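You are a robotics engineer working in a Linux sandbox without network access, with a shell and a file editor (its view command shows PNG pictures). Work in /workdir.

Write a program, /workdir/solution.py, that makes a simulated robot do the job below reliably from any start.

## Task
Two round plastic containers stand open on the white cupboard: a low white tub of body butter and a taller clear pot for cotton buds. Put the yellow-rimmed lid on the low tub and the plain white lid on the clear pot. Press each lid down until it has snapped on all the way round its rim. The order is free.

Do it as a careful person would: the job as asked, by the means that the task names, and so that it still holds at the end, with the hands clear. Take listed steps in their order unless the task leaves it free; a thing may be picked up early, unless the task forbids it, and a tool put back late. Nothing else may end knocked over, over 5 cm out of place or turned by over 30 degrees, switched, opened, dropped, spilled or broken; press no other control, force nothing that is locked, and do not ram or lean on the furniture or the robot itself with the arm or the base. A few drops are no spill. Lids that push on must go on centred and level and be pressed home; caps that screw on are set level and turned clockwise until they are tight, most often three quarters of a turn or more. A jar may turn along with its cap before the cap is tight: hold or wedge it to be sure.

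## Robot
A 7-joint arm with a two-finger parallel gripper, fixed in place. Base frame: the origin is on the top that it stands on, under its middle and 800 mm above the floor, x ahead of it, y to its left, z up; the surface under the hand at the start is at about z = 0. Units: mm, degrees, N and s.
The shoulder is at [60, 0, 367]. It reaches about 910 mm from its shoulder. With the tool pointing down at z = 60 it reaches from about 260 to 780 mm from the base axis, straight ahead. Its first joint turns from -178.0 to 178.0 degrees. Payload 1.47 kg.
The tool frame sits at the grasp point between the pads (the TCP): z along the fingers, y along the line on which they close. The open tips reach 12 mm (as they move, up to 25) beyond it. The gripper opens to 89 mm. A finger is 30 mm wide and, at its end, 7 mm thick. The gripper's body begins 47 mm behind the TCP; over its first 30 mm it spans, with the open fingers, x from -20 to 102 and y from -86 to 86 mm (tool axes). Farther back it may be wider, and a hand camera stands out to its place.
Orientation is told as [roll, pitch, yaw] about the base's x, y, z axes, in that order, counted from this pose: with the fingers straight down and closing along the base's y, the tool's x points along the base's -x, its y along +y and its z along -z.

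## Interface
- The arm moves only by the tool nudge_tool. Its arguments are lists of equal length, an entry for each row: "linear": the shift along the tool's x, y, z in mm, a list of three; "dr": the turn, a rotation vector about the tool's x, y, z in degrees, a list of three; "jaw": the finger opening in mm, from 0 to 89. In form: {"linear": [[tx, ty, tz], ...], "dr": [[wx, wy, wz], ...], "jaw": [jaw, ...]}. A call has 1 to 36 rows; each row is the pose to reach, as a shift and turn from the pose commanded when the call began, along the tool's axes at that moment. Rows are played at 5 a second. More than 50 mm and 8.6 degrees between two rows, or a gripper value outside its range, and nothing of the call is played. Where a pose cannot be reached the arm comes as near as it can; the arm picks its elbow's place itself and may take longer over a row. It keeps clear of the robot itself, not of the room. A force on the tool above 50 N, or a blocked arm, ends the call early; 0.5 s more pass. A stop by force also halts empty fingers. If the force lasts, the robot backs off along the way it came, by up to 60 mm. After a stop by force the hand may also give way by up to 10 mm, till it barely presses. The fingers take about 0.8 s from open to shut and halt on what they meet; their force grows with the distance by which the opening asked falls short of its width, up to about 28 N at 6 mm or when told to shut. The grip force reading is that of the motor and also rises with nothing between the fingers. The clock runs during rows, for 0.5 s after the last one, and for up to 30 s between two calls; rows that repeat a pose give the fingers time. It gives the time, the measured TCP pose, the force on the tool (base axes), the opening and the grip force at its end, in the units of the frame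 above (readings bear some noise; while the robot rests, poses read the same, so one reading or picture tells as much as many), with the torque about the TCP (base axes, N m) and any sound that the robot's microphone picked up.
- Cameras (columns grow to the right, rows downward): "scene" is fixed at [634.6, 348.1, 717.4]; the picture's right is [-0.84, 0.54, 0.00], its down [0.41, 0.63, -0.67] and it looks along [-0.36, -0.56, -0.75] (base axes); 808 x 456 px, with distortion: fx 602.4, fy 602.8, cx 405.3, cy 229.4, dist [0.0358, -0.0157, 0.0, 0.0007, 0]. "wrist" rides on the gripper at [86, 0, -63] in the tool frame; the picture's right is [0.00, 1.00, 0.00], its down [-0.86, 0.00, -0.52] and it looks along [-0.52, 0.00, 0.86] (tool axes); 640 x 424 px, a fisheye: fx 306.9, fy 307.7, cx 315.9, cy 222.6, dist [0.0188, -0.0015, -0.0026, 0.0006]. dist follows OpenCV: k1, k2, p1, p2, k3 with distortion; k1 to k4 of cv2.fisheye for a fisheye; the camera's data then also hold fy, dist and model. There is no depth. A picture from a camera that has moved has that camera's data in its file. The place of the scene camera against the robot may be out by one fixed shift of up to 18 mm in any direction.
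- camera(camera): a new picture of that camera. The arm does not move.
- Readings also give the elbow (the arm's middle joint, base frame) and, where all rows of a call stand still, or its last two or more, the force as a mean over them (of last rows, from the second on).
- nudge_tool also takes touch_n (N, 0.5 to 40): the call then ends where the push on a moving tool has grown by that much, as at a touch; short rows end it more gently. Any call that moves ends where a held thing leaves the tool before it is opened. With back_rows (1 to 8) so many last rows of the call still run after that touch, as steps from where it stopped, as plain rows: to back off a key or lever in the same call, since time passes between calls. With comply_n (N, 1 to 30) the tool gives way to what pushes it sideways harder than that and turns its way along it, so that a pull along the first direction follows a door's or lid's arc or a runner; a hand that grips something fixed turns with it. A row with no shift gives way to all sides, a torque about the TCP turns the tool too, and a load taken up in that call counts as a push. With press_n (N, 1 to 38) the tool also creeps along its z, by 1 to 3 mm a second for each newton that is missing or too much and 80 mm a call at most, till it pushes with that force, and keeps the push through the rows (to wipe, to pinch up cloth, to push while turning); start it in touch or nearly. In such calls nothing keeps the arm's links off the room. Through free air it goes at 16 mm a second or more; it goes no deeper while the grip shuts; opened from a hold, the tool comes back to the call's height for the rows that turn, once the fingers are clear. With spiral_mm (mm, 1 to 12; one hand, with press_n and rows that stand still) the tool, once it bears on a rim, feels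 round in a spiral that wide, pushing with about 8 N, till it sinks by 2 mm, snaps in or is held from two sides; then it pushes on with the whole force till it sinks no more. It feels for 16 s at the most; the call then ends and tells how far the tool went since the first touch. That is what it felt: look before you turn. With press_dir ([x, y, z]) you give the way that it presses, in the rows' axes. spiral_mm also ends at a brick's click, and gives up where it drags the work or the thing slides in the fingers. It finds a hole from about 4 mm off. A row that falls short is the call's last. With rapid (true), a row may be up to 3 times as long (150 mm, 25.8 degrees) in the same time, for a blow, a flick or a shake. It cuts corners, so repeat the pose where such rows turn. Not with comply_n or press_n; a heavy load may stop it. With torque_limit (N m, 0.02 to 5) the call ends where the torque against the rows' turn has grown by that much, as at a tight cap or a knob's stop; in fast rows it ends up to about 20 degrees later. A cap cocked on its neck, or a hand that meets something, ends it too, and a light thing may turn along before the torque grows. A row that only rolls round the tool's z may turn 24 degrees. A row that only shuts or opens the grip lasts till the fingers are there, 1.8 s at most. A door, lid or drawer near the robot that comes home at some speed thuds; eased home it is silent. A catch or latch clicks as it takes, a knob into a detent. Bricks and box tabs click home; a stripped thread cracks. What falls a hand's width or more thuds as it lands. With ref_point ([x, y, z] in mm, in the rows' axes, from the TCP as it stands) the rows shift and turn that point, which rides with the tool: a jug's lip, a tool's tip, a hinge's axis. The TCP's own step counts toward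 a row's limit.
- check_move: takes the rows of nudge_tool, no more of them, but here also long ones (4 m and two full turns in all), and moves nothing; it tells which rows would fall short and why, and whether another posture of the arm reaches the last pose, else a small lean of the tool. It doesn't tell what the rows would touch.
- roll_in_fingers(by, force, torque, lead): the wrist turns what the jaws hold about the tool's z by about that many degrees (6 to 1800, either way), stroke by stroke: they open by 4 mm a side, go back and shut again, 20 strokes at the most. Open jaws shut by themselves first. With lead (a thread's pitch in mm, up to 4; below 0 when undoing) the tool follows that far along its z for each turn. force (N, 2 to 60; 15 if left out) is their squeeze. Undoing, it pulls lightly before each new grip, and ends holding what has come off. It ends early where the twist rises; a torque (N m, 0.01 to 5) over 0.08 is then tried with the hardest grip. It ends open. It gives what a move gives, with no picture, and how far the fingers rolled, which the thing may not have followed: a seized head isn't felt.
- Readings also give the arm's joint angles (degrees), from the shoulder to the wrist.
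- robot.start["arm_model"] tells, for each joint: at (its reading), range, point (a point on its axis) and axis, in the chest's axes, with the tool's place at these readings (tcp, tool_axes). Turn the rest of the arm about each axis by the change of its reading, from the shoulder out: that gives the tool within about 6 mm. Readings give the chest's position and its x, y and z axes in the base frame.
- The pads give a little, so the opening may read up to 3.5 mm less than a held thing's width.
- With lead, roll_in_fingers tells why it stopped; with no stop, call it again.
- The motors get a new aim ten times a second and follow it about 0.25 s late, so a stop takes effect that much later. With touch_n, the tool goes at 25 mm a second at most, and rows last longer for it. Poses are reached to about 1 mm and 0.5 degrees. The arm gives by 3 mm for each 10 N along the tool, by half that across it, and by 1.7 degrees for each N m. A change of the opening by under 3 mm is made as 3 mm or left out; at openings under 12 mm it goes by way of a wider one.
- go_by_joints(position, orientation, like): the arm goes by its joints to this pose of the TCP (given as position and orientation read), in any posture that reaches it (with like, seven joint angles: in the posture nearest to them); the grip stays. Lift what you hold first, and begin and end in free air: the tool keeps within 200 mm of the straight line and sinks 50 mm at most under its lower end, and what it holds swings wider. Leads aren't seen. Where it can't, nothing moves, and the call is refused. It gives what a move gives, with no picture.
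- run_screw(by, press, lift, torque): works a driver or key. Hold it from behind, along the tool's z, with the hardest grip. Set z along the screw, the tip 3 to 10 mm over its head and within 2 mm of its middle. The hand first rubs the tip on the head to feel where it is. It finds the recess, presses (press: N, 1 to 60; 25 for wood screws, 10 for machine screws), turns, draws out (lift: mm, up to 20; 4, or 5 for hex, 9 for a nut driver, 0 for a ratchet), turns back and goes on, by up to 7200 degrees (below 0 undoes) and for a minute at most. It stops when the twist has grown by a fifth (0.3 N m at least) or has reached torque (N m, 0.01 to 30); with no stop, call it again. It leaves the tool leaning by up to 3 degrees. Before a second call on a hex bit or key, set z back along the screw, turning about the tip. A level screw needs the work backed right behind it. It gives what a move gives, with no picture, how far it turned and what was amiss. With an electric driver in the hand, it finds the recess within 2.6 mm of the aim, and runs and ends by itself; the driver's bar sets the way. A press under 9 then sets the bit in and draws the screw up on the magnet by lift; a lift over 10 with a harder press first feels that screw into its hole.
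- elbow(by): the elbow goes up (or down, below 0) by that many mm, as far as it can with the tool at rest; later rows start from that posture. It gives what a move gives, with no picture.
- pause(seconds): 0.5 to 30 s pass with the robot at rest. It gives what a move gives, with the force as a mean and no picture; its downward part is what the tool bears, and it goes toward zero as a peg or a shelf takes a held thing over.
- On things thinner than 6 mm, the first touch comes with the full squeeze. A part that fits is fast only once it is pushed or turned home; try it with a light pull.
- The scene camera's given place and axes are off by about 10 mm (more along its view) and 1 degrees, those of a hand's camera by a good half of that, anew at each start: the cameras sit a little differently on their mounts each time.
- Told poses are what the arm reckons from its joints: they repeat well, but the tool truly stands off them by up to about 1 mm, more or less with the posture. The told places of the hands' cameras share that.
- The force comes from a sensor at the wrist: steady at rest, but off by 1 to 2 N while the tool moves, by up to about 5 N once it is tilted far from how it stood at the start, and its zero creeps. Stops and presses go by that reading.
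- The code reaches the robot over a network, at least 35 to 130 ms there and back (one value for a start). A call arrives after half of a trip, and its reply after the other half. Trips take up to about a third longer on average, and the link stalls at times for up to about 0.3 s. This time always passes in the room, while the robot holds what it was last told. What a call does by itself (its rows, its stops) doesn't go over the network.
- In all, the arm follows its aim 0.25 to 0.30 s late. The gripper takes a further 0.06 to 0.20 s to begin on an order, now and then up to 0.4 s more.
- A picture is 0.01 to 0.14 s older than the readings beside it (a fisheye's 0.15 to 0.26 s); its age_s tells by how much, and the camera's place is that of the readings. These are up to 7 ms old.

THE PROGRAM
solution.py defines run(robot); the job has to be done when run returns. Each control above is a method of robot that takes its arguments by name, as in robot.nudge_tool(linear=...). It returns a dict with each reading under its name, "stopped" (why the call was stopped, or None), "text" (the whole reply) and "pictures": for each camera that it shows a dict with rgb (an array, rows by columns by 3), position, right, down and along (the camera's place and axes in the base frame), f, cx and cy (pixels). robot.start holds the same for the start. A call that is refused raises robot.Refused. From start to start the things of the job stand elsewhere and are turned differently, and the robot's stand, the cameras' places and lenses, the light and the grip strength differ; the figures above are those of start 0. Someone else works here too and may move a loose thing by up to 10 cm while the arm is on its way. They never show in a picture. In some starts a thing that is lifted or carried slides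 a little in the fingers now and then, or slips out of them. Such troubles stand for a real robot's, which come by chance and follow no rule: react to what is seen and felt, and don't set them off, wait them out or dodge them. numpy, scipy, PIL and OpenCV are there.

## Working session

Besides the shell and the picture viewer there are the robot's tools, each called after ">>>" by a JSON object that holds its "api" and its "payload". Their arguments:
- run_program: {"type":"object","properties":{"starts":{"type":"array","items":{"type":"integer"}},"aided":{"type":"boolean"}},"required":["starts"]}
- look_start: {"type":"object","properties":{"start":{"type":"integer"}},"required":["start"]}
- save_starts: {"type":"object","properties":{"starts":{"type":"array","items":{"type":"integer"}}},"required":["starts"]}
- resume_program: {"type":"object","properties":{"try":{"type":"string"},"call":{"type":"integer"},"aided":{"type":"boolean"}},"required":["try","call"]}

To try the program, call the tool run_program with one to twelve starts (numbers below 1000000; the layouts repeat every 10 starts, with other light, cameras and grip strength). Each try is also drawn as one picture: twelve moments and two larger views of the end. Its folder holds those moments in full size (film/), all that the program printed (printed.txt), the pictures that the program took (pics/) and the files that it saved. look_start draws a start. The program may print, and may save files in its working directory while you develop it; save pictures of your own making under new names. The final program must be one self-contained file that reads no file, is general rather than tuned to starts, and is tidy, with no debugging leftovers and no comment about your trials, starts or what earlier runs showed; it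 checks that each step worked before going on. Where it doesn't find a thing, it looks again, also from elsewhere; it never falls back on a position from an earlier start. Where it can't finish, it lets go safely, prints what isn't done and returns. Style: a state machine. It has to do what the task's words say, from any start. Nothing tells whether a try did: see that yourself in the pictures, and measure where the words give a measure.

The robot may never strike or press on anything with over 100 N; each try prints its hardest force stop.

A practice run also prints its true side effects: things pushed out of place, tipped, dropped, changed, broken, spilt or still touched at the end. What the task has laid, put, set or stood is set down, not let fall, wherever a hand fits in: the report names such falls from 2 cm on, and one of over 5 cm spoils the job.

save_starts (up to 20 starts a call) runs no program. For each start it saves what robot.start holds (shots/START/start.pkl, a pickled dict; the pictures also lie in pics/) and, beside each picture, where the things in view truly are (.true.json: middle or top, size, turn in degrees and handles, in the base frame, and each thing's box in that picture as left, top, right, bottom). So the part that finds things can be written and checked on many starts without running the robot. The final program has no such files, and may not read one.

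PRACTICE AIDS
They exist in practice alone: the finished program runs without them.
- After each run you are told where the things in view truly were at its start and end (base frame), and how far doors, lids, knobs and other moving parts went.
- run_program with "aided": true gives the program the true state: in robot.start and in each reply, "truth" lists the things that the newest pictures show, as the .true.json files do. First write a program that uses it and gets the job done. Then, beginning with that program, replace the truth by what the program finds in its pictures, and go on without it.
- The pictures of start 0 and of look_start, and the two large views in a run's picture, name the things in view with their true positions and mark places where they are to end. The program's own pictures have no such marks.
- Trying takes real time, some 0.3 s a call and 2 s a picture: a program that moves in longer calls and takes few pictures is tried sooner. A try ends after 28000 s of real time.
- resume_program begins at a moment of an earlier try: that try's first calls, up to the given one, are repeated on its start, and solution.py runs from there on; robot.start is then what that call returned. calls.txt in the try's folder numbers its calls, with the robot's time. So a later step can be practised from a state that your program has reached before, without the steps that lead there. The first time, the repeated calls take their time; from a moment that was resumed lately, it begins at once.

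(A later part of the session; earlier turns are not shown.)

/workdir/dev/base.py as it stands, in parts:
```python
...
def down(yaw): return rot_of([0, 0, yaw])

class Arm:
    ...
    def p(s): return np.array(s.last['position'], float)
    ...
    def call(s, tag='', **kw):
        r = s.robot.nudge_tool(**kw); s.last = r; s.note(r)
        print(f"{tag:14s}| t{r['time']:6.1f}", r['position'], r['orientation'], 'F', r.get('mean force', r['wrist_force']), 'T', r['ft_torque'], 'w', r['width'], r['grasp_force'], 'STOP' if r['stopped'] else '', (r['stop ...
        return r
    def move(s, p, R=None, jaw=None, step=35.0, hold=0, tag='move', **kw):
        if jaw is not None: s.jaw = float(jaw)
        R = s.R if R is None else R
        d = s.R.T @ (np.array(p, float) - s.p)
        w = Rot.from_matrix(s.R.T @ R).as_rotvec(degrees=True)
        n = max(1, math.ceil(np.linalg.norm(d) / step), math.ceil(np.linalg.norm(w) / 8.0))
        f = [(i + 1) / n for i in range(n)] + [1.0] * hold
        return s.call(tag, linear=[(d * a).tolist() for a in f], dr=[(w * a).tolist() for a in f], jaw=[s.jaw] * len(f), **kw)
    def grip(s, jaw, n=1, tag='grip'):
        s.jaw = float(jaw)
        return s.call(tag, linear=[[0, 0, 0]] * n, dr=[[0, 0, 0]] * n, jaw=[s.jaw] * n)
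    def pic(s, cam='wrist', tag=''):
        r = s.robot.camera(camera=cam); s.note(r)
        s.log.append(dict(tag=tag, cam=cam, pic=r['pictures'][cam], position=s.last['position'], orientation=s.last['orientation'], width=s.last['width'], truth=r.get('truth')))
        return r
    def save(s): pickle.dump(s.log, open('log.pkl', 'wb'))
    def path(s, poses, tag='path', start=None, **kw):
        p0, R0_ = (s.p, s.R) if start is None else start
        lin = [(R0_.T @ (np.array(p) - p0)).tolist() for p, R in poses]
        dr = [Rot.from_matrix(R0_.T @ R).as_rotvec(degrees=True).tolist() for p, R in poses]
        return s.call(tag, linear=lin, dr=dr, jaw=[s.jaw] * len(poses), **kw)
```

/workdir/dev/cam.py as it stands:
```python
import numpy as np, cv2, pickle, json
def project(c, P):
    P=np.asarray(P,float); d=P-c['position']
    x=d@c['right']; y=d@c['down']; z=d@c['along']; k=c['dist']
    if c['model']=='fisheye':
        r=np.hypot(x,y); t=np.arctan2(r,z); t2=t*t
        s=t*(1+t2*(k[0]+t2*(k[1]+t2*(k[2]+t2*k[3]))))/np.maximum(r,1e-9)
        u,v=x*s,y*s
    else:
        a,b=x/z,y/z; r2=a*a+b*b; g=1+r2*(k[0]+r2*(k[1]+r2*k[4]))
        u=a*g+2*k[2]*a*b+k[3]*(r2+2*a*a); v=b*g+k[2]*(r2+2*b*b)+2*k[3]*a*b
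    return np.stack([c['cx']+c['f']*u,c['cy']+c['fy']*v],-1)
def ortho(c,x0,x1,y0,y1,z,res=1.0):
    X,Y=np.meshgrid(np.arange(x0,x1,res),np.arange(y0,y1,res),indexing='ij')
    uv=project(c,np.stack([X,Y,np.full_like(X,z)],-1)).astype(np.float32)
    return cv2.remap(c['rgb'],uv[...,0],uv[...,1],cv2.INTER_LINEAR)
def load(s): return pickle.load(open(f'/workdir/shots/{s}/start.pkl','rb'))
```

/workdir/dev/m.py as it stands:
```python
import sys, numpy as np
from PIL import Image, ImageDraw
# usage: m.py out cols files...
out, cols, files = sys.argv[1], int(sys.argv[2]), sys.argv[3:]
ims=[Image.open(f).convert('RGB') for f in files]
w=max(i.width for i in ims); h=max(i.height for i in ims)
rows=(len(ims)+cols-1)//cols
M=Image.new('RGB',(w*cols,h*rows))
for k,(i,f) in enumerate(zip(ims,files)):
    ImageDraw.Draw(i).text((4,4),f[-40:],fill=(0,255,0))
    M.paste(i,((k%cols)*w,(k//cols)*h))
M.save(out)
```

```bash
cd /workdir; sed -e "s/STOP stopped in row.*got\"/STOP/" runs/007_start7/printed.txt | sed 's/ T \[.*STOP/ STOP/; s/ T \[[^{]*//' | cut -c1-330 | head -66;  P=runs/007_start7/pics; python3 dev/m.py dev/v.png 2 $(ls $P/*scene.png | sed -n 3,10p)
```

```text
move          | t   1.5 [449.3, -29.3, 300.1] [-0.1, 0.0, 0.0] F [0.0, -0.3, -0.5]{}
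      J [-91.4, -57.4, 68.5, 131.1, 52.1, 82.9, 133.5] [114.9, 235.0, 541.0]
time: 6.1
position: [450.2, -30.2, 299.5]
orientation: [-0.2, 0.1, -120.1]
wrist_force: [0.0, -0.1, 0.0]
ft_torque: [0.02, 0.0, 0.0]
width: 88.9
grasp_force: 0.1
joint angles: [-4.1, -13.0, -0.5, 135.4, 0.1, 57.8, -64.5]
elbow: [45.1, 1.0, 663.9]
chest position: [0.0, 0.1, 366.9]
chest axes: [[1.0, 0.0, 0.0], [0.0, 1.0, 0.0], [0.0, 0.0, 1.0]]
      J [-4.1, -13.0, -0.5, 135.4, 0.1, 57.8, -64.5] [45.1, 1.0, 663.9]
move          | t   7.7 [449.4, -29.9, 250.5] [0.3, 0.1, -120.2] F [0.19, 0.31, -0.17]{}
      J [-3.9, -9.2, -0.4, 140.5, -0.2, 48.4, -64.0] [65.0, -1.0, 664.9]
move          | t   9.5 [450.2, -30.3, 250.0] [-0.3, -0.1, -89.8] F [0.06, 0.21, -0.17]{}
      J [-1.4, -8.7, -2.9, 139.9, -0.8, 49.1, -94.0] [68.1, -3.1, 665.0]
move          | t  11.3 [450.3, -30.1, 249.8] [0.0, 0.0, -59.9] F [0.09, 0.05, -0.21]{}
      J [1.0, -8.8, -5.4, 140.1, -1.0, 48.7, -123.7] [67.1, -5.0, 665.1]
move          | t  13.2 [450.3, -30.1, 249.6] [0.0, 0.0, -90.0] F [0.28, -0.1, -0.35]{}
      J [-1.2, -8.8, -3.2, 140.1, -0.6, 48.7, -94.0] [67.0, -3.0, 665.0]
move          | t  16.6 [450.1, -29.9, 249.9] [-0.1, 0.0, -179.9] F [0.0, 0.29, -0.21]{}
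      J [-7.7, -8.9, 3.2, 140.1, 0.8, 48.7, -5.2] [67.1, 2.0, 664.9]
move          | t  19.3 [449.8, -30.1, 250.5] [-0.2, 0.0, 119.9] F [0.3, 0.06, 0.02]{}
      J [-12.2, -9.2, 7.7, 140.3, 1.7, 48.6, 54.3] [66.0, 6.1, 665.1]
move          | t  21.9 [450.0, -29.5, 250.1] [0.3, 0.0, 180.0] F [0.06, 0.05, -0.15]{}
      J [-7.2, -8.9, 3.0, 140.2, 0.2, 48.8, -4.3] [67.0, 2.1, 665.0]
move          | t  25.4 [449.7, -29.8, 249.7] [0.0, -0.2, -90.2] F [0.29, 0.02, -0.28]{}
      J [0.1, -8.9, -4.4, 140.2, -1.2, 48.7, -93.2] [66.0, -4.0, 665.0]
move          | t  27.2 [450.6, -150.8, 199.8] [-0.1, 0.2, -89.9] F [0.16, -0.12, -0.38]{}
      J [-7.4, 2.1, -13.8, 137.7, 1.0, 40.5, -112.0] [120.0, -19.9, 657.9]
move          | t  29.3 [449.9, -149.2, 39.9] [-0.1, 0.2, -89.9] F [0.44, -0.07, -0.53]{}
      J [-12.8, 28.4, -6.2, 137.7, 12.5, 14.6, -120.5] [239.1, -47.0, 600.0]
move          | t  31.4 [449.1, -149.2, 200.1] [0.1, 0.1, -89.9] F [-0.29, 0.18, -0.18]{}
      J [-8.5, 1.6, -12.6, 138.3, 0.8, 40.1, -111.7] [117.0, -20.1, 658.9]
move          | t  33.6 [450.4, -220.7, 120.6] [-0.3, -40.1, -90.1] F [0.19, -0.71, -0.24]{}
      J [4.7, 20.6, -22.7, 136.7, -70.5, 32.7, -41.9] [210.0, -7.9, 623.9]
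wall          | t  38.8 [451.0, -273.1, 119.8] [0.2, -40.4, -90.0] F [-0.5, 0.3, 0.2] STOP}
      J [0.0, 23.7, -26.0, 133.4, -75.1, 27.6, -43.5] [221.2, -23.0, 616.1]
tip [array([ 451.08552096, -300.40191545,  110.86422365]), array([ 451.08552096, -277.55576622,   91.42062662])]
move          | t  40.1 [448.8, -200.4, 160.8] [0.1, -39.8, -89.9] F [-0.2, -0.7, 0.3]{}
move          | t  41.6 [450.6, -179.3, 179.3] [0.0, -0.1, -90.1] F [-0.1, 0.2, -0.1]{}
      J [-10.9, 6.6, -13.6, 136.5, 2.4, 37.1, -116.3] [140.0, -28.0, 652.1]
move          | t  43.4 [585.1, -200.5, 159.9] [0.2, 0.2, -90.1] F [0.43, -0.15, -0.42]{}
      J [-12.2, 29.9, -9.7, 105.8, 7.3, 44.8, -115.7] [245.0, -49.1, 595.0]
move          | t  46.3 [585.2, -226.5, 161.1] [-0.1, -0.1, -90.1] F [-0.1, 0.3, -0.2]{}
      J [-14.3, 31.6, -10.1, 102.9, 7.1, 46.3, -117.7] [249.0, -57.9, 590.1]
move          | t  52.8 [584.6, -225.0, 89.1] [-0.2, -0.1, -90.1] F [-0.2, -0.1, 0.2]{}
      J [-14.4, 39.6, -9.6, 103.3, 9.6, 37.9, -119.3] [277.1, -64.8, 560.0]
move          | t  57.5 [591.3, -242.7, 93.7] [0.6, 0.2, -88.7] F [0.7, 0.4, -0.2] STOP stopped in row 20: the arm was blocked (forearm on something {'the forearm leant on something, up to 59 N': '', 'hardest press of base, trunk or arm so far': '56 N', 'stops so far': 1, 'stopped in row 20': 'the arm was blocked (forearm on som
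      J [-16.9, 40.7, -8.7, 100.4, 9.6, 39.2, -122.2] [277.9, -75.1, 555.0]
move          | t  59.3 [583.4, -201.3, 158.3] [-0.5, -0.1, -90.3] F [-0.14, 0.43, 0.0]{'the forearm leant on something, up to 18 N': '', 'hardest press of base, trunk or arm so far': '56 N', 'stops so far': 1}
      J [-11.9, 30.2, -10.0, 105.6, 6.7, 45.3, -115.1] [246.0, -48.9, 594.0]
move          | t  61.8 [612.0, 69.5, 201.3] [0.4, 0.2, -90.0] F [0.23, 0.27, -0.4]{'hardest press of base, trunk or arm so far': '56 N', 'stops so far': 1}
      J [11.8, 24.4, -5.2, 106.5, 3.0, 48.8, -84.8] [226.2, 30.0, 612.0]
move          | t  63.6 [611.2, 68.7, 129.9] [-0.2, 0.1, -90.1] F [0.42, 0.28, -0.43]{'hardest press of base, trunk or arm so far': '56 N', 'stops so far': 1}
      J [10.9, 32.0, -4.2, 107.8, 3.6, 40.5, -85.3] [256.8, 34.2, 587.9]
move          | t  65.3 [612.3, 69.2, 200.2] [-0.1, 0.1, -90.1] F [0.11, 0.22, 0.17]{'hardest press of base, trunk or arm so far': '56 N', 'stops so far': 1}
      J [10.9, 24.9, -4.2, 105.8, 2.5, 49.6, -84.5] [228.1, 28.0, 611.0]
move          | t  68.7 [291.0, -160.9, 150.0] [0.2, -0.2, -89.9] F [-0.29, -0.25, 0.0]{'hardest press of base, trunk or arm so far': '56 N', 'stops so far': 1}
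      J [-14.1, -15.7, -24.1, 166.7, -13.7, 28.1, -115.4] [23.0, -13.0, 662.0]
move          | t  70.3 [289.8, -160.7, 59.8] [-0.1, 0.1, -89.8] F [0.36, -0.11, -0.51]{'hardest press of base, trunk or arm so far': '56 N', 'stops so far': 1}
      J [-16.2, 11.9, -10.9, 164.3, 29.3, 4.7, -146.4] [163.9, -41.0, 643.0]
move          | t  73.2 [289.8, -159.9, 150.1] [0.5, -0.1, -159.8] F [0.14, 0.09, -0.07]{'hardest press of base, trunk or arm so far': '56 N', 'stops so far': 1}
      J [-6.9, -17.2, -32.4, 166.7, -19.8, 29.0, -40.9] [13.0, -23.1, 659.7]
```

View /workdir/dev/v.png

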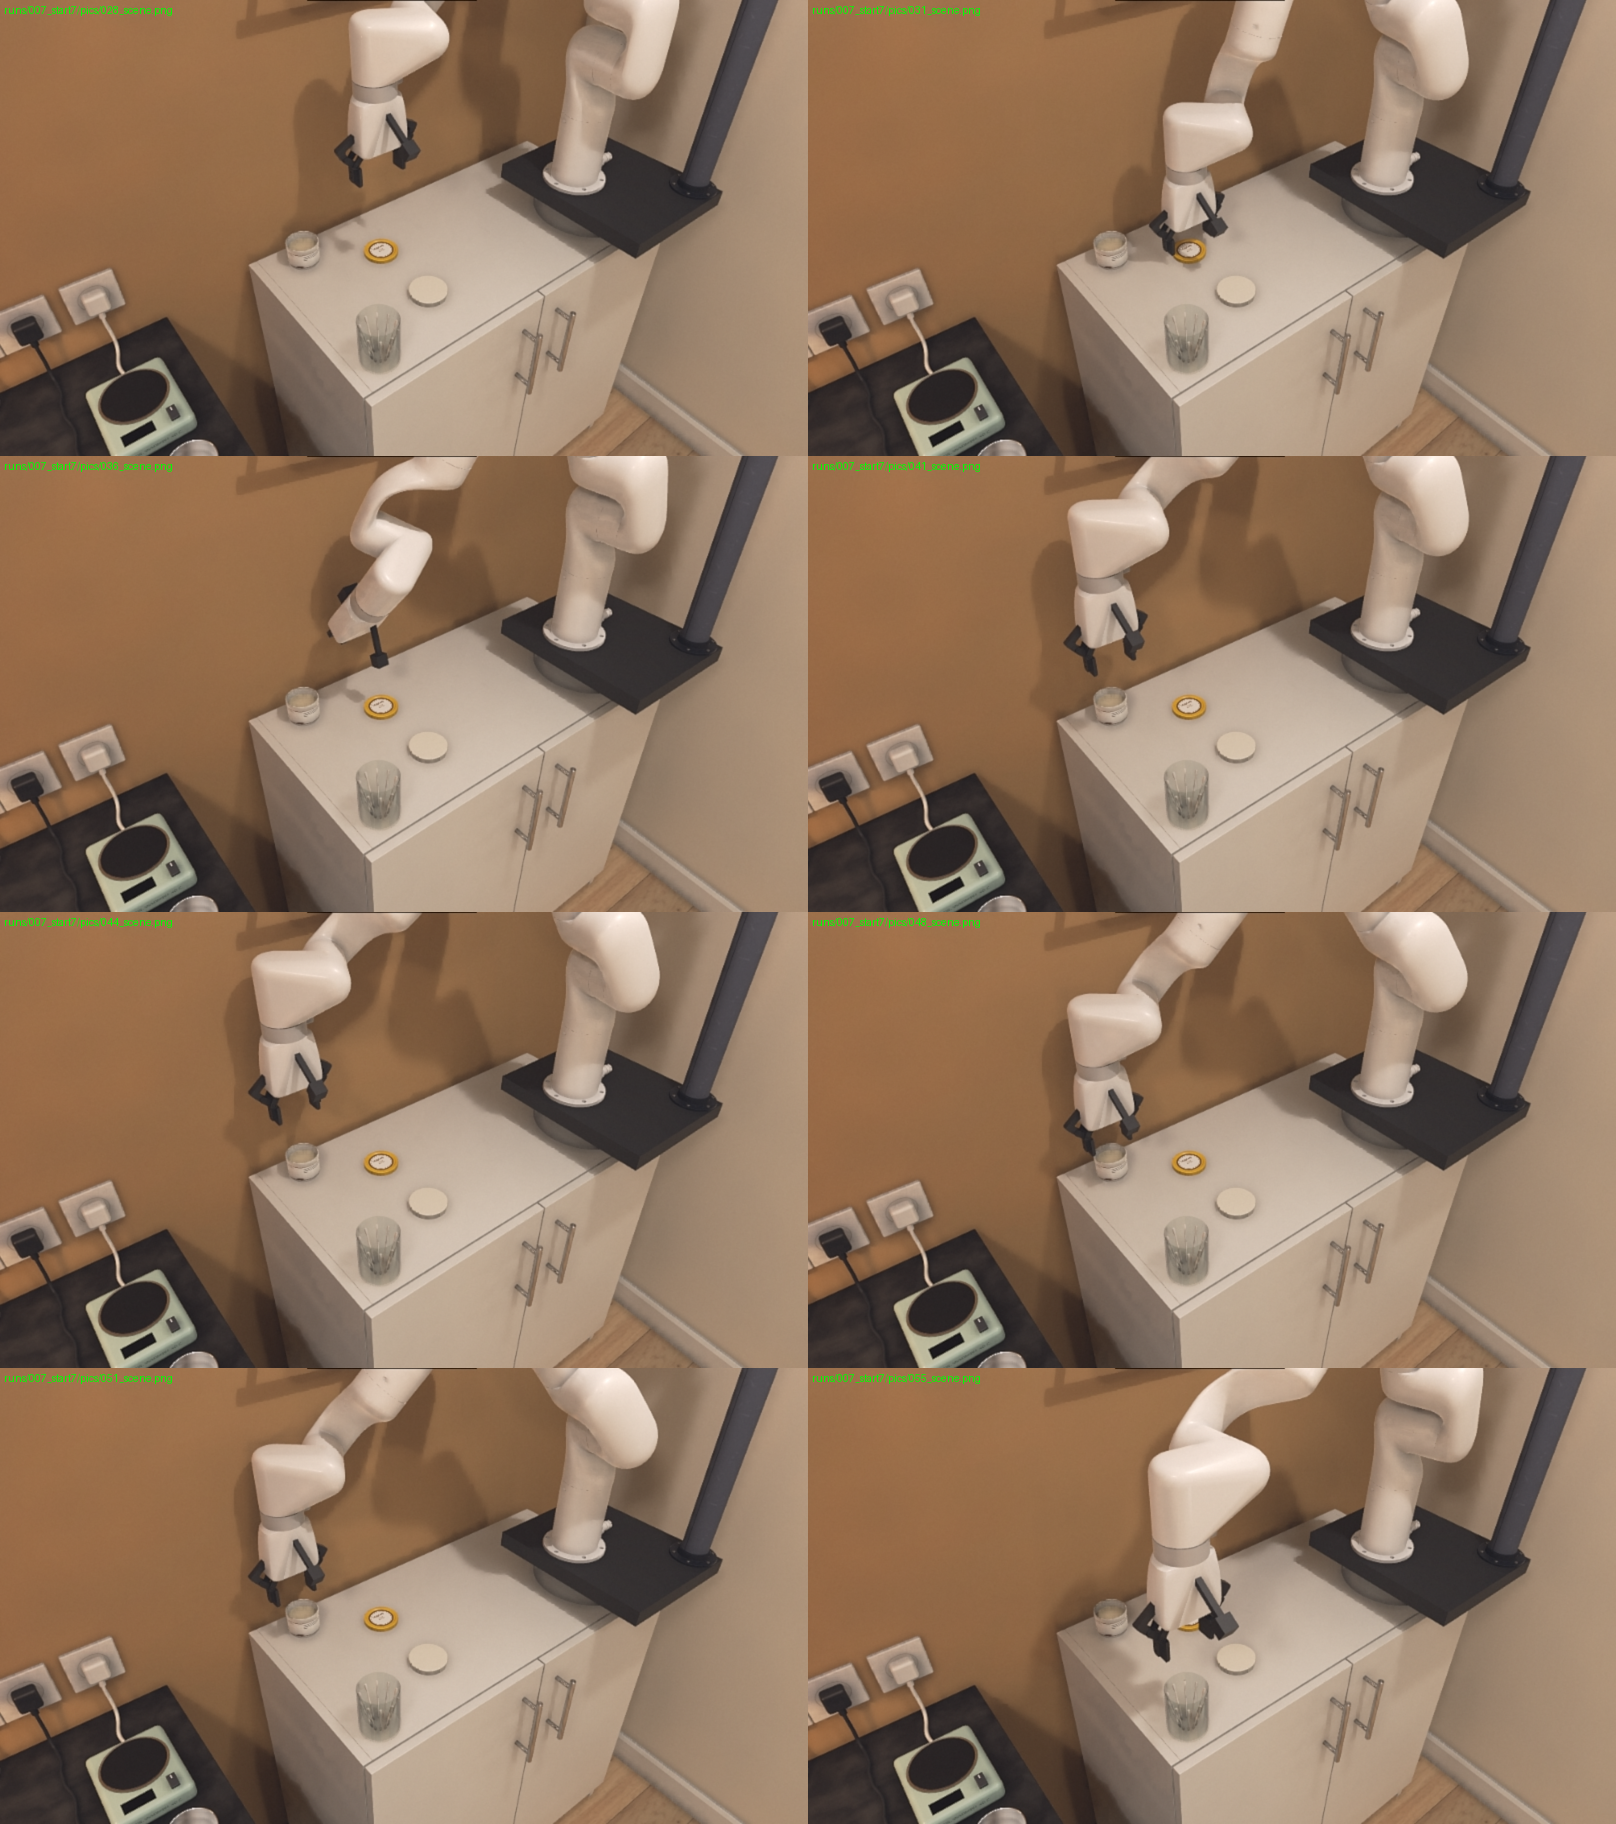

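```bash
cd /workdir; cat > dev/c1.py <<'E'
import sys; sys.path.insert(0,'dev')
from cam import *
from PIL import Image
def crop(e,P,half,scale):
    c=e['pic']; u,v=project(c,P); 
    M=np.array([[scale,0,300-scale*u],[0,scale,300-scale*v]])
    return cv2.warpAffine(c['rgb'],M,(600,600),flags=cv2.INTER_CUBIC)
l3=pickle.load(open('runs/003_start0/log.pkl','rb')); l7=pickle.load(open('runs/007_start7/log.pkl','rb'))
l7=[e for e in l7 if e['cam']=='wrist']
for i,e in enumerate(l7): print(i,e['position'])
ims=[crop(l3[2],[579,-121,70],0,3.5),crop(l3[3],[579,-121,85],0,2.5),crop(l3[1],[400,0,6],0,2.6),
crop(l7[-2],[612,69,70],0,3.5),crop(l7[-5],[585,-226,40],0,4),crop(l7[9],[450,-150,5],0,5)]
Image.fromarray(np.vstack([np.hstack(ims[:3]),np.hstack(ims[3:])])).save('dev/v.png')
E
python3 dev/c1.py
```

```text
0 [450.2, -30.2, 299.5]
1 [449.4, -29.9, 250.5]
2 [450.2, -30.3, 250.0]
3 [450.3, -30.1, 249.8]
4 [450.3, -30.1, 249.6]
5 [450.1, -29.9, 249.9]
6 [449.8, -30.1, 250.5]
7 [450.0, -29.5, 250.1]
8 [449.7, -29.8, 249.7]
9 [450.6, -150.8, 199.8]
10 [449.9, -149.2, 39.9]
11 [585.1, -200.5, 159.9]
12 [585.2, -226.5, 161.1]
13 [584.6, -225.0, 89.1]
14 [591.3, -242.7, 93.7]
15 [612.0, 69.5, 201.3]
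16 [611.2, 68.7, 129.9]
```

View /workdir/dev/v.png

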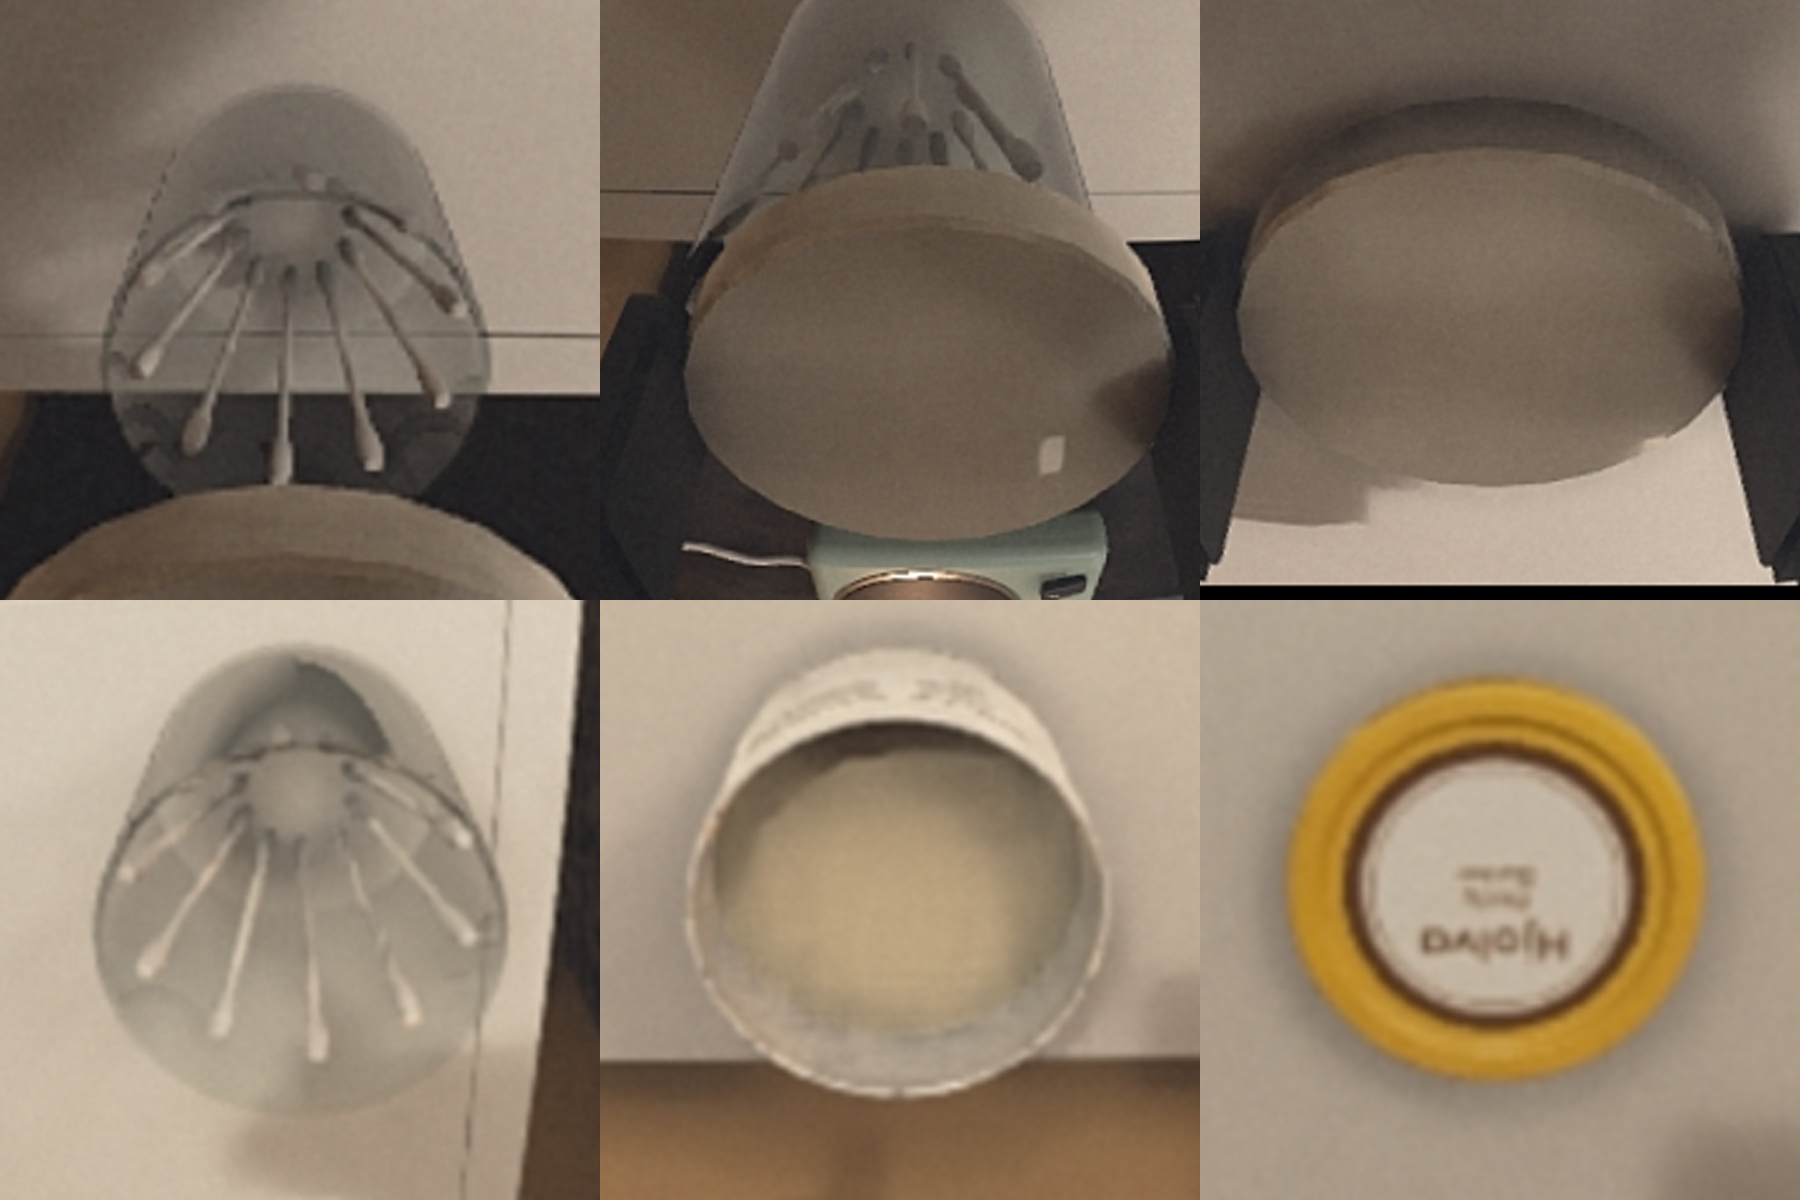

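```bash
cd /workdir; cat > dev/e6.py <<'E'
def run(robot):
    a = Arm(robot)
    def tr(jar, lid):
        a.pic(); t = a.truth[lid]; print('   TRUTH', a.truth[jar]['centre'], a.truth[jar]['tilt'], t['centre'], t['tilt'], t['foot_top_z'])
    a.move([450, -30, 300], down(0))
    a.last = robot.go_by_joints(position=[450, -30, 300], orientation=[0, 0, -120], like=[-4, 0, 0, 125, 0, 55, -64])
    for lid, jar, H, Ri, dep in (('cotton bud pot cap', 'cotton bud pot', 91, 36.3, 4.5), ('lid', 'body butter jar', 49, 33.0, 3.0)):
        R = down(270)
        a.move([a.p[0], a.p[1], 220], R, jaw=89)
        L = np.array(a.truth[lid]['centre'])
        a.move([L[0], L[1], 220], R, hold=2); a.pic()
        L = np.array(a.truth[lid]['centre'])
        a.move([L[0], L[1], 50], R, hold=2)
        a.move([L[0], L[1], 20.], R, hold=2, step=10)
        a.grip(60); a.pic()
        B = a.R.T @ (np.array([L[0], L[1], 0]) - a.p); B[1] = 0
        print('B', B)
        a.move([L[0], L[1], 200], R, hold=2)
        J = np.array(a.truth[jar]['centre'])
        a.move([J[0], J[1], 200], R, hold=2); a.pic()
        a.move([J[0], J[1], H + 45], R, hold=2); a.pic()
        sg = 1
        for dx, dy in ((0, 0), (0, 1.5), (0, -1.5), (1.5, 0), (-1.5, 0), (1.5, 1.5), (-1.5, -1.5), (1.5, -1.5), (-1.5, 1.5), (0, 2.5), (0, -2.5), (0, 0)):
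            J = np.array(a.truth[jar]['centre'])
            u = R[:, 0] * sg
            C = np.array([J[0], J[1], H]) + dx * u + dy * R[:, 1]
            P = B + [Ri * sg, 0, 0]
            def pose(out, z, th):
                Rt = R @ Rot.from_rotvec([0, -th * sg, 0], degrees=True).as_matrix()
                return C + u * (Ri + out) + [0, 0, z] - Rt @ P, Rt
            th = 12
            a.move(*pose(3, 6, th), hold=2, tag=f'above {dx} {dy}')
            rows = [pose(3, z, th) for z in np.linspace(4, -dep, 5)]
            rows += [pose(o, -dep, th) for o in np.linspace(2, -2, 4)]
            a.path(rows, 'hook', touch_n=5)
            tr(jar, lid)
            rows = [pose(-2 - 1.5 * f, -dep, th * (1 - f)) for f in np.linspace(0, 1, 9)[1:]]
            a.path(rows, 'level', touch_n=5)
            a.move(a.p + [0, 0, -6], step=0.8, touch_n=2.5, tag='down')
            tr(jar, lid)
            print('RESULT', lid, dx, dy, 'depth', H - (a.p[2] - B[2]))
            a.call('back', linear=[[0,0,-8],[0,0,-20],[0,0,-20]], dr=[[0,0,0]]*3, jaw=[60]*3)
            tr(jar, lid)
            sg = -sg
        a.call('down', linear=[[0,0,k] for k in range(2, 24, 1)], dr=[[0,0,0]]*22, jaw=[60]*22, touch_n=2.5)
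        a.grip(89)
        a.call('back', linear=[[0,0,-20],[0,0,-50]], dr=[[0,0,0]]*2, jaw=[89]*2)
        tr(jar, lid)
        a.grip(0)
        J = np.array(a.truth[jar]['centre'])
        for r, ang, forces in ((30, 0, (5, 8, 11, 14, 17, 20, 23, 26, 30, 35)), (30, 180, (15, 25, 35)), (0, 0, (15, 25, 35))):
            q = J[:2] + r * np.array([np.cos(np.radians(ang)), np.sin(np.radians(ang))])
            a.move([q[0], q[1], H + 36], R, hold=1)
            a.move([q[0], q[1], H + 20], R, step=1.5, touch_n=3, tag=f'touch {r} {ang}')
            for f in forces:
                a.call(f'press {f}', linear=[[0,0,0]]*8, dr=[[0,0,0]]*8, jaw=[0]*8, press_n=f, press_dir=(a.R.T @ np.array([-0.3 * q[0] / np.hypot(*q), -0.3 * q[1] / np.hypot(*q), -1])).tolist())
            a.call('back', linear=[[0,0,-15],[0,0,-35]], dr=[[0,0,0]]*2, jaw=[0]*2)
            tr(jar, lid)
        a.call('back', linear=[[0,0,-30],[0,0,-60]], dr=[[0,0,0]]*2, jaw=[89]*2); a.jaw = 89
    a.save()
E
cat dev/base.py dev/e6.py > solution.py
```

```text
(no output)
```

>>> {"api": "run_program", "payload": {"starts": [14], "aided": true}}

```text
start 14: the program ran to its end; ended at 371 s after 286 calls; force stops 0; side effects: cotton bud pot/cap tipped; cotton bud pot was pushed out of place; picture: runs/008_start14/film.png
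truly, at the start (base frame, mm): body butter jar middle [583.0, -44.0, 25.0], turned 146.0 degrees; cotton bud pot middle [345.0, -5.0, 46.0], turned 50.0 degrees; cotton bud middle [343.0, -28.0, 40.0], turned -4.0 degrees; cotton bud middle [357.0, -24.0, 40.0], turned 32.0 degrees; cotton bud middle [330.0, -22.0, 40.0], turned -40.0 degrees; cotton bud middle [366.0, -14.0, 40.0], turned 68.0 degrees; cotton bud middle [323.0, -10.0, 40.0], turned -76.0 degrees; lid middle [450.0, -150.0, 5.0], turned -180.0 degrees; cotton bud middle [367.0, 0.0, 40.0], turned 104.0 degrees; cotton bud middle [324.0, 4.0, 40.0], turned -112.0 degrees; cotton bud middle [360.0, 12.0, 40.0], turned 140.0 degrees; cotton bud middle [333.0, 14.0, 40.0], turned -148.0 degrees; cotton bud middle [347.0, 18.0, 40.0], turned 176.0 degrees; cotton bud pot cap middle [450.0, 0.0, 6.0], turned -180.0 degrees
truly, at the end (base frame, mm): body butter jar middle [558.0, -49.0, 25.0], turned 147.0 degrees; cotton bud pot middle [283.0, -5.0, 46.0], turned 46.0 degrees; lid middle [558.0, -49.0, 49.0], turned 169.0 degrees; cotton bud pot cap middle [374.0, 5.0, 6.0], turned -19.0 degrees; cotton bud middle [294.0, -23.0, 38.0], turned 63.0 degrees; cotton bud middle [298.0, 10.0, 38.0], turned 98.0 degrees; cotton bud middle [289.0, -27.0, 39.0], turned 32.0 degrees; cotton bud middle [295.0, 14.0, 39.0], turned 130.0 degrees; cotton bud middle [283.0, -28.0, 39.0], turned -6.0 degrees; cotton bud middle [289.0, 17.0, 40.0], turned 173.0 degrees; cotton bud middle [283.0, 16.0, 39.0], turned -145.0 degrees; cotton bud middle [276.0, -25.0, 39.0], turned -45.0 degrees; cotton bud middle [273.0, -21.0, 38.0], turned -87.0 degrees; cotton bud middle [278.0, 14.0, 38.0], turned -110.0 degrees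; oil warmer switch middle [924.0, -48.0, -10.0], turned to -12.0 degrees (shut -12.0, open 12.0); warming cup middle [947.0, 86.0, -20.0], turned 60.0 degrees
truly, parts that move: left cupboard door turns from 0 (shut) to 108 (open) degrees: 0 at the start, 0 to 0 on the way, 0 at the end; oil warmer switch turns from -12 (shut) to 12 (open) degrees: -12 at the start, -12 to -12 on the way, -12 at the end
4, 0.03, 0.0] w 0.0 22.0   {}
press 35      | t 346.8 [621.5, -50.7, 74.8] [2.7, -0.1, -89.7] F [4.45, -0.03, 33.99] T [-0.02, 0.04, 0.01] w 0.0 21.8   {}
back          | t 347.9 [603.3, -49.8, 81.8] [0.0, 0.0, -89.7] F [0.0, 0.2, -0.5] T [-0.04, 0.01, -0.01] w 0.0 22.7   {}
   TRUTH [574.0, -50.0, 25.0] 0 [574.0, -50.0, 49.0] 0 [45.0, 54.0]
move          | t 349.1 [554.6, -51.0, 85.7] [0.1, 0.0, -90.2] F [0.3, -0.1, 0.2] T [0.0, 0.05, 0.0] w 0.0 22.9   {}
touch 30 180  | t 351.1 [554.7, -50.9, 78.7] [0.1, 0.0, -90.2] F [0.3, 0.2, 0.7] T [-0.05, -0.03, 0.01] w 0.0 22.1 STOP stopped in row 7: the force on the tool changed by as much a {'heard': 'snap', 'stopped in row 7': "the force on the tool changed by as much as was asked; the commanded pose now lies on the row's line, as far along as the tool got"}
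press 15      | t 353.3 [555.4, -50.9, 78.1] [0.5, 0.0, -90.2] F [-2.83, 0.02, 14.66] T [0.01, 0.11, 0.01] w 0.0 22.0   {}
press 25      | t 355.5 [555.7, -50.9, 77.9] [0.8, -0.1, -90.2] F [-5.69, -0.05, 26.47] T [0.01, 0.12, 0.01] w 0.0 22.6   {}
press 35      | t 357.7 [556.4, -51.0, 77.8] [1.2, -0.1, -90.2] F [-7.64, 0.66, 37.82] T [0.02, 0.18, 0.01] w 0.0 22.2   {}
back          | t 358.8 [547.2, -49.5, 90.2] [0.1, 0.0, -90.2] F [-0.1, 0.0, -0.2] T [-0.03, -0.02, 0.0] w 0.0 22.6   {}
   TRUTH [567.0, -49.0, 25.0] 0 [567.0, -49.0, 49.0] 0 [45.0, 54.0]
move          | t 360.1 [584.5, -52.0, 85.4] [0.0, 0.0, -90.2] F [0.2, -0.2, 0.3] T [0.0, 0.04, 0.0] w 0.0 22.5   {}
touch 0 0     | t 362.2 [584.6, -50.9, 78.6] [0.0, 0.0, -90.2] F [-0.4, 0.1, 1.3] T [-0.04, 0.04, 0.01] w 0.0 22.1 STOP stopped in row 8: the force on the tool changed by as much a {'stopped in row 8': "the force on the tool changed by as much as was asked; the commanded pose now lies on the row's line, as far along as the tool got"}
press 15      | t 364.4 [585.4, -51.4, 78.4] [0.6, 0.0, -89.7] F [-2.27, 0.46, 14.22] T [0.01, 0.11, 0.01] w 0.0 21.7   {}
press 25      | t 366.6 [586.3, -51.3, 78.2] [1.0, 0.0, -89.7] F [-4.56, 0.31, 26.26] T [0.1, 0.13, 0.01] w 0.0 21.8   {}
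press 35      | t 369.0 [587.3, -51.2, 78.0] [1.5, 0.0, -89.7] F [-6.4, 1.09, 37.28] T [0.04, 0.12, 0.03] w 0.0 22.3   {}
back          | t 370.1 [576.7, -51.0, 88.8] [0.0, 0.0, -89.8] F [0.2, -0.2, 0.3] T [0.0, 0.04, 0.0] w 0.0 22.8   {}
   TRUTH [558.0, -49.0, 25.0] 0 [558.0, -49.0, 49.0] 0 [45.0, 54.0]
back          | t 371.2 [576.7, -50.2, 149.5] [0.1, 0.2, -89.7] F [0.6, 0.0, -0.3] T [-0.02, 0.09, 0.0] w 81.9 0.0   {}
```

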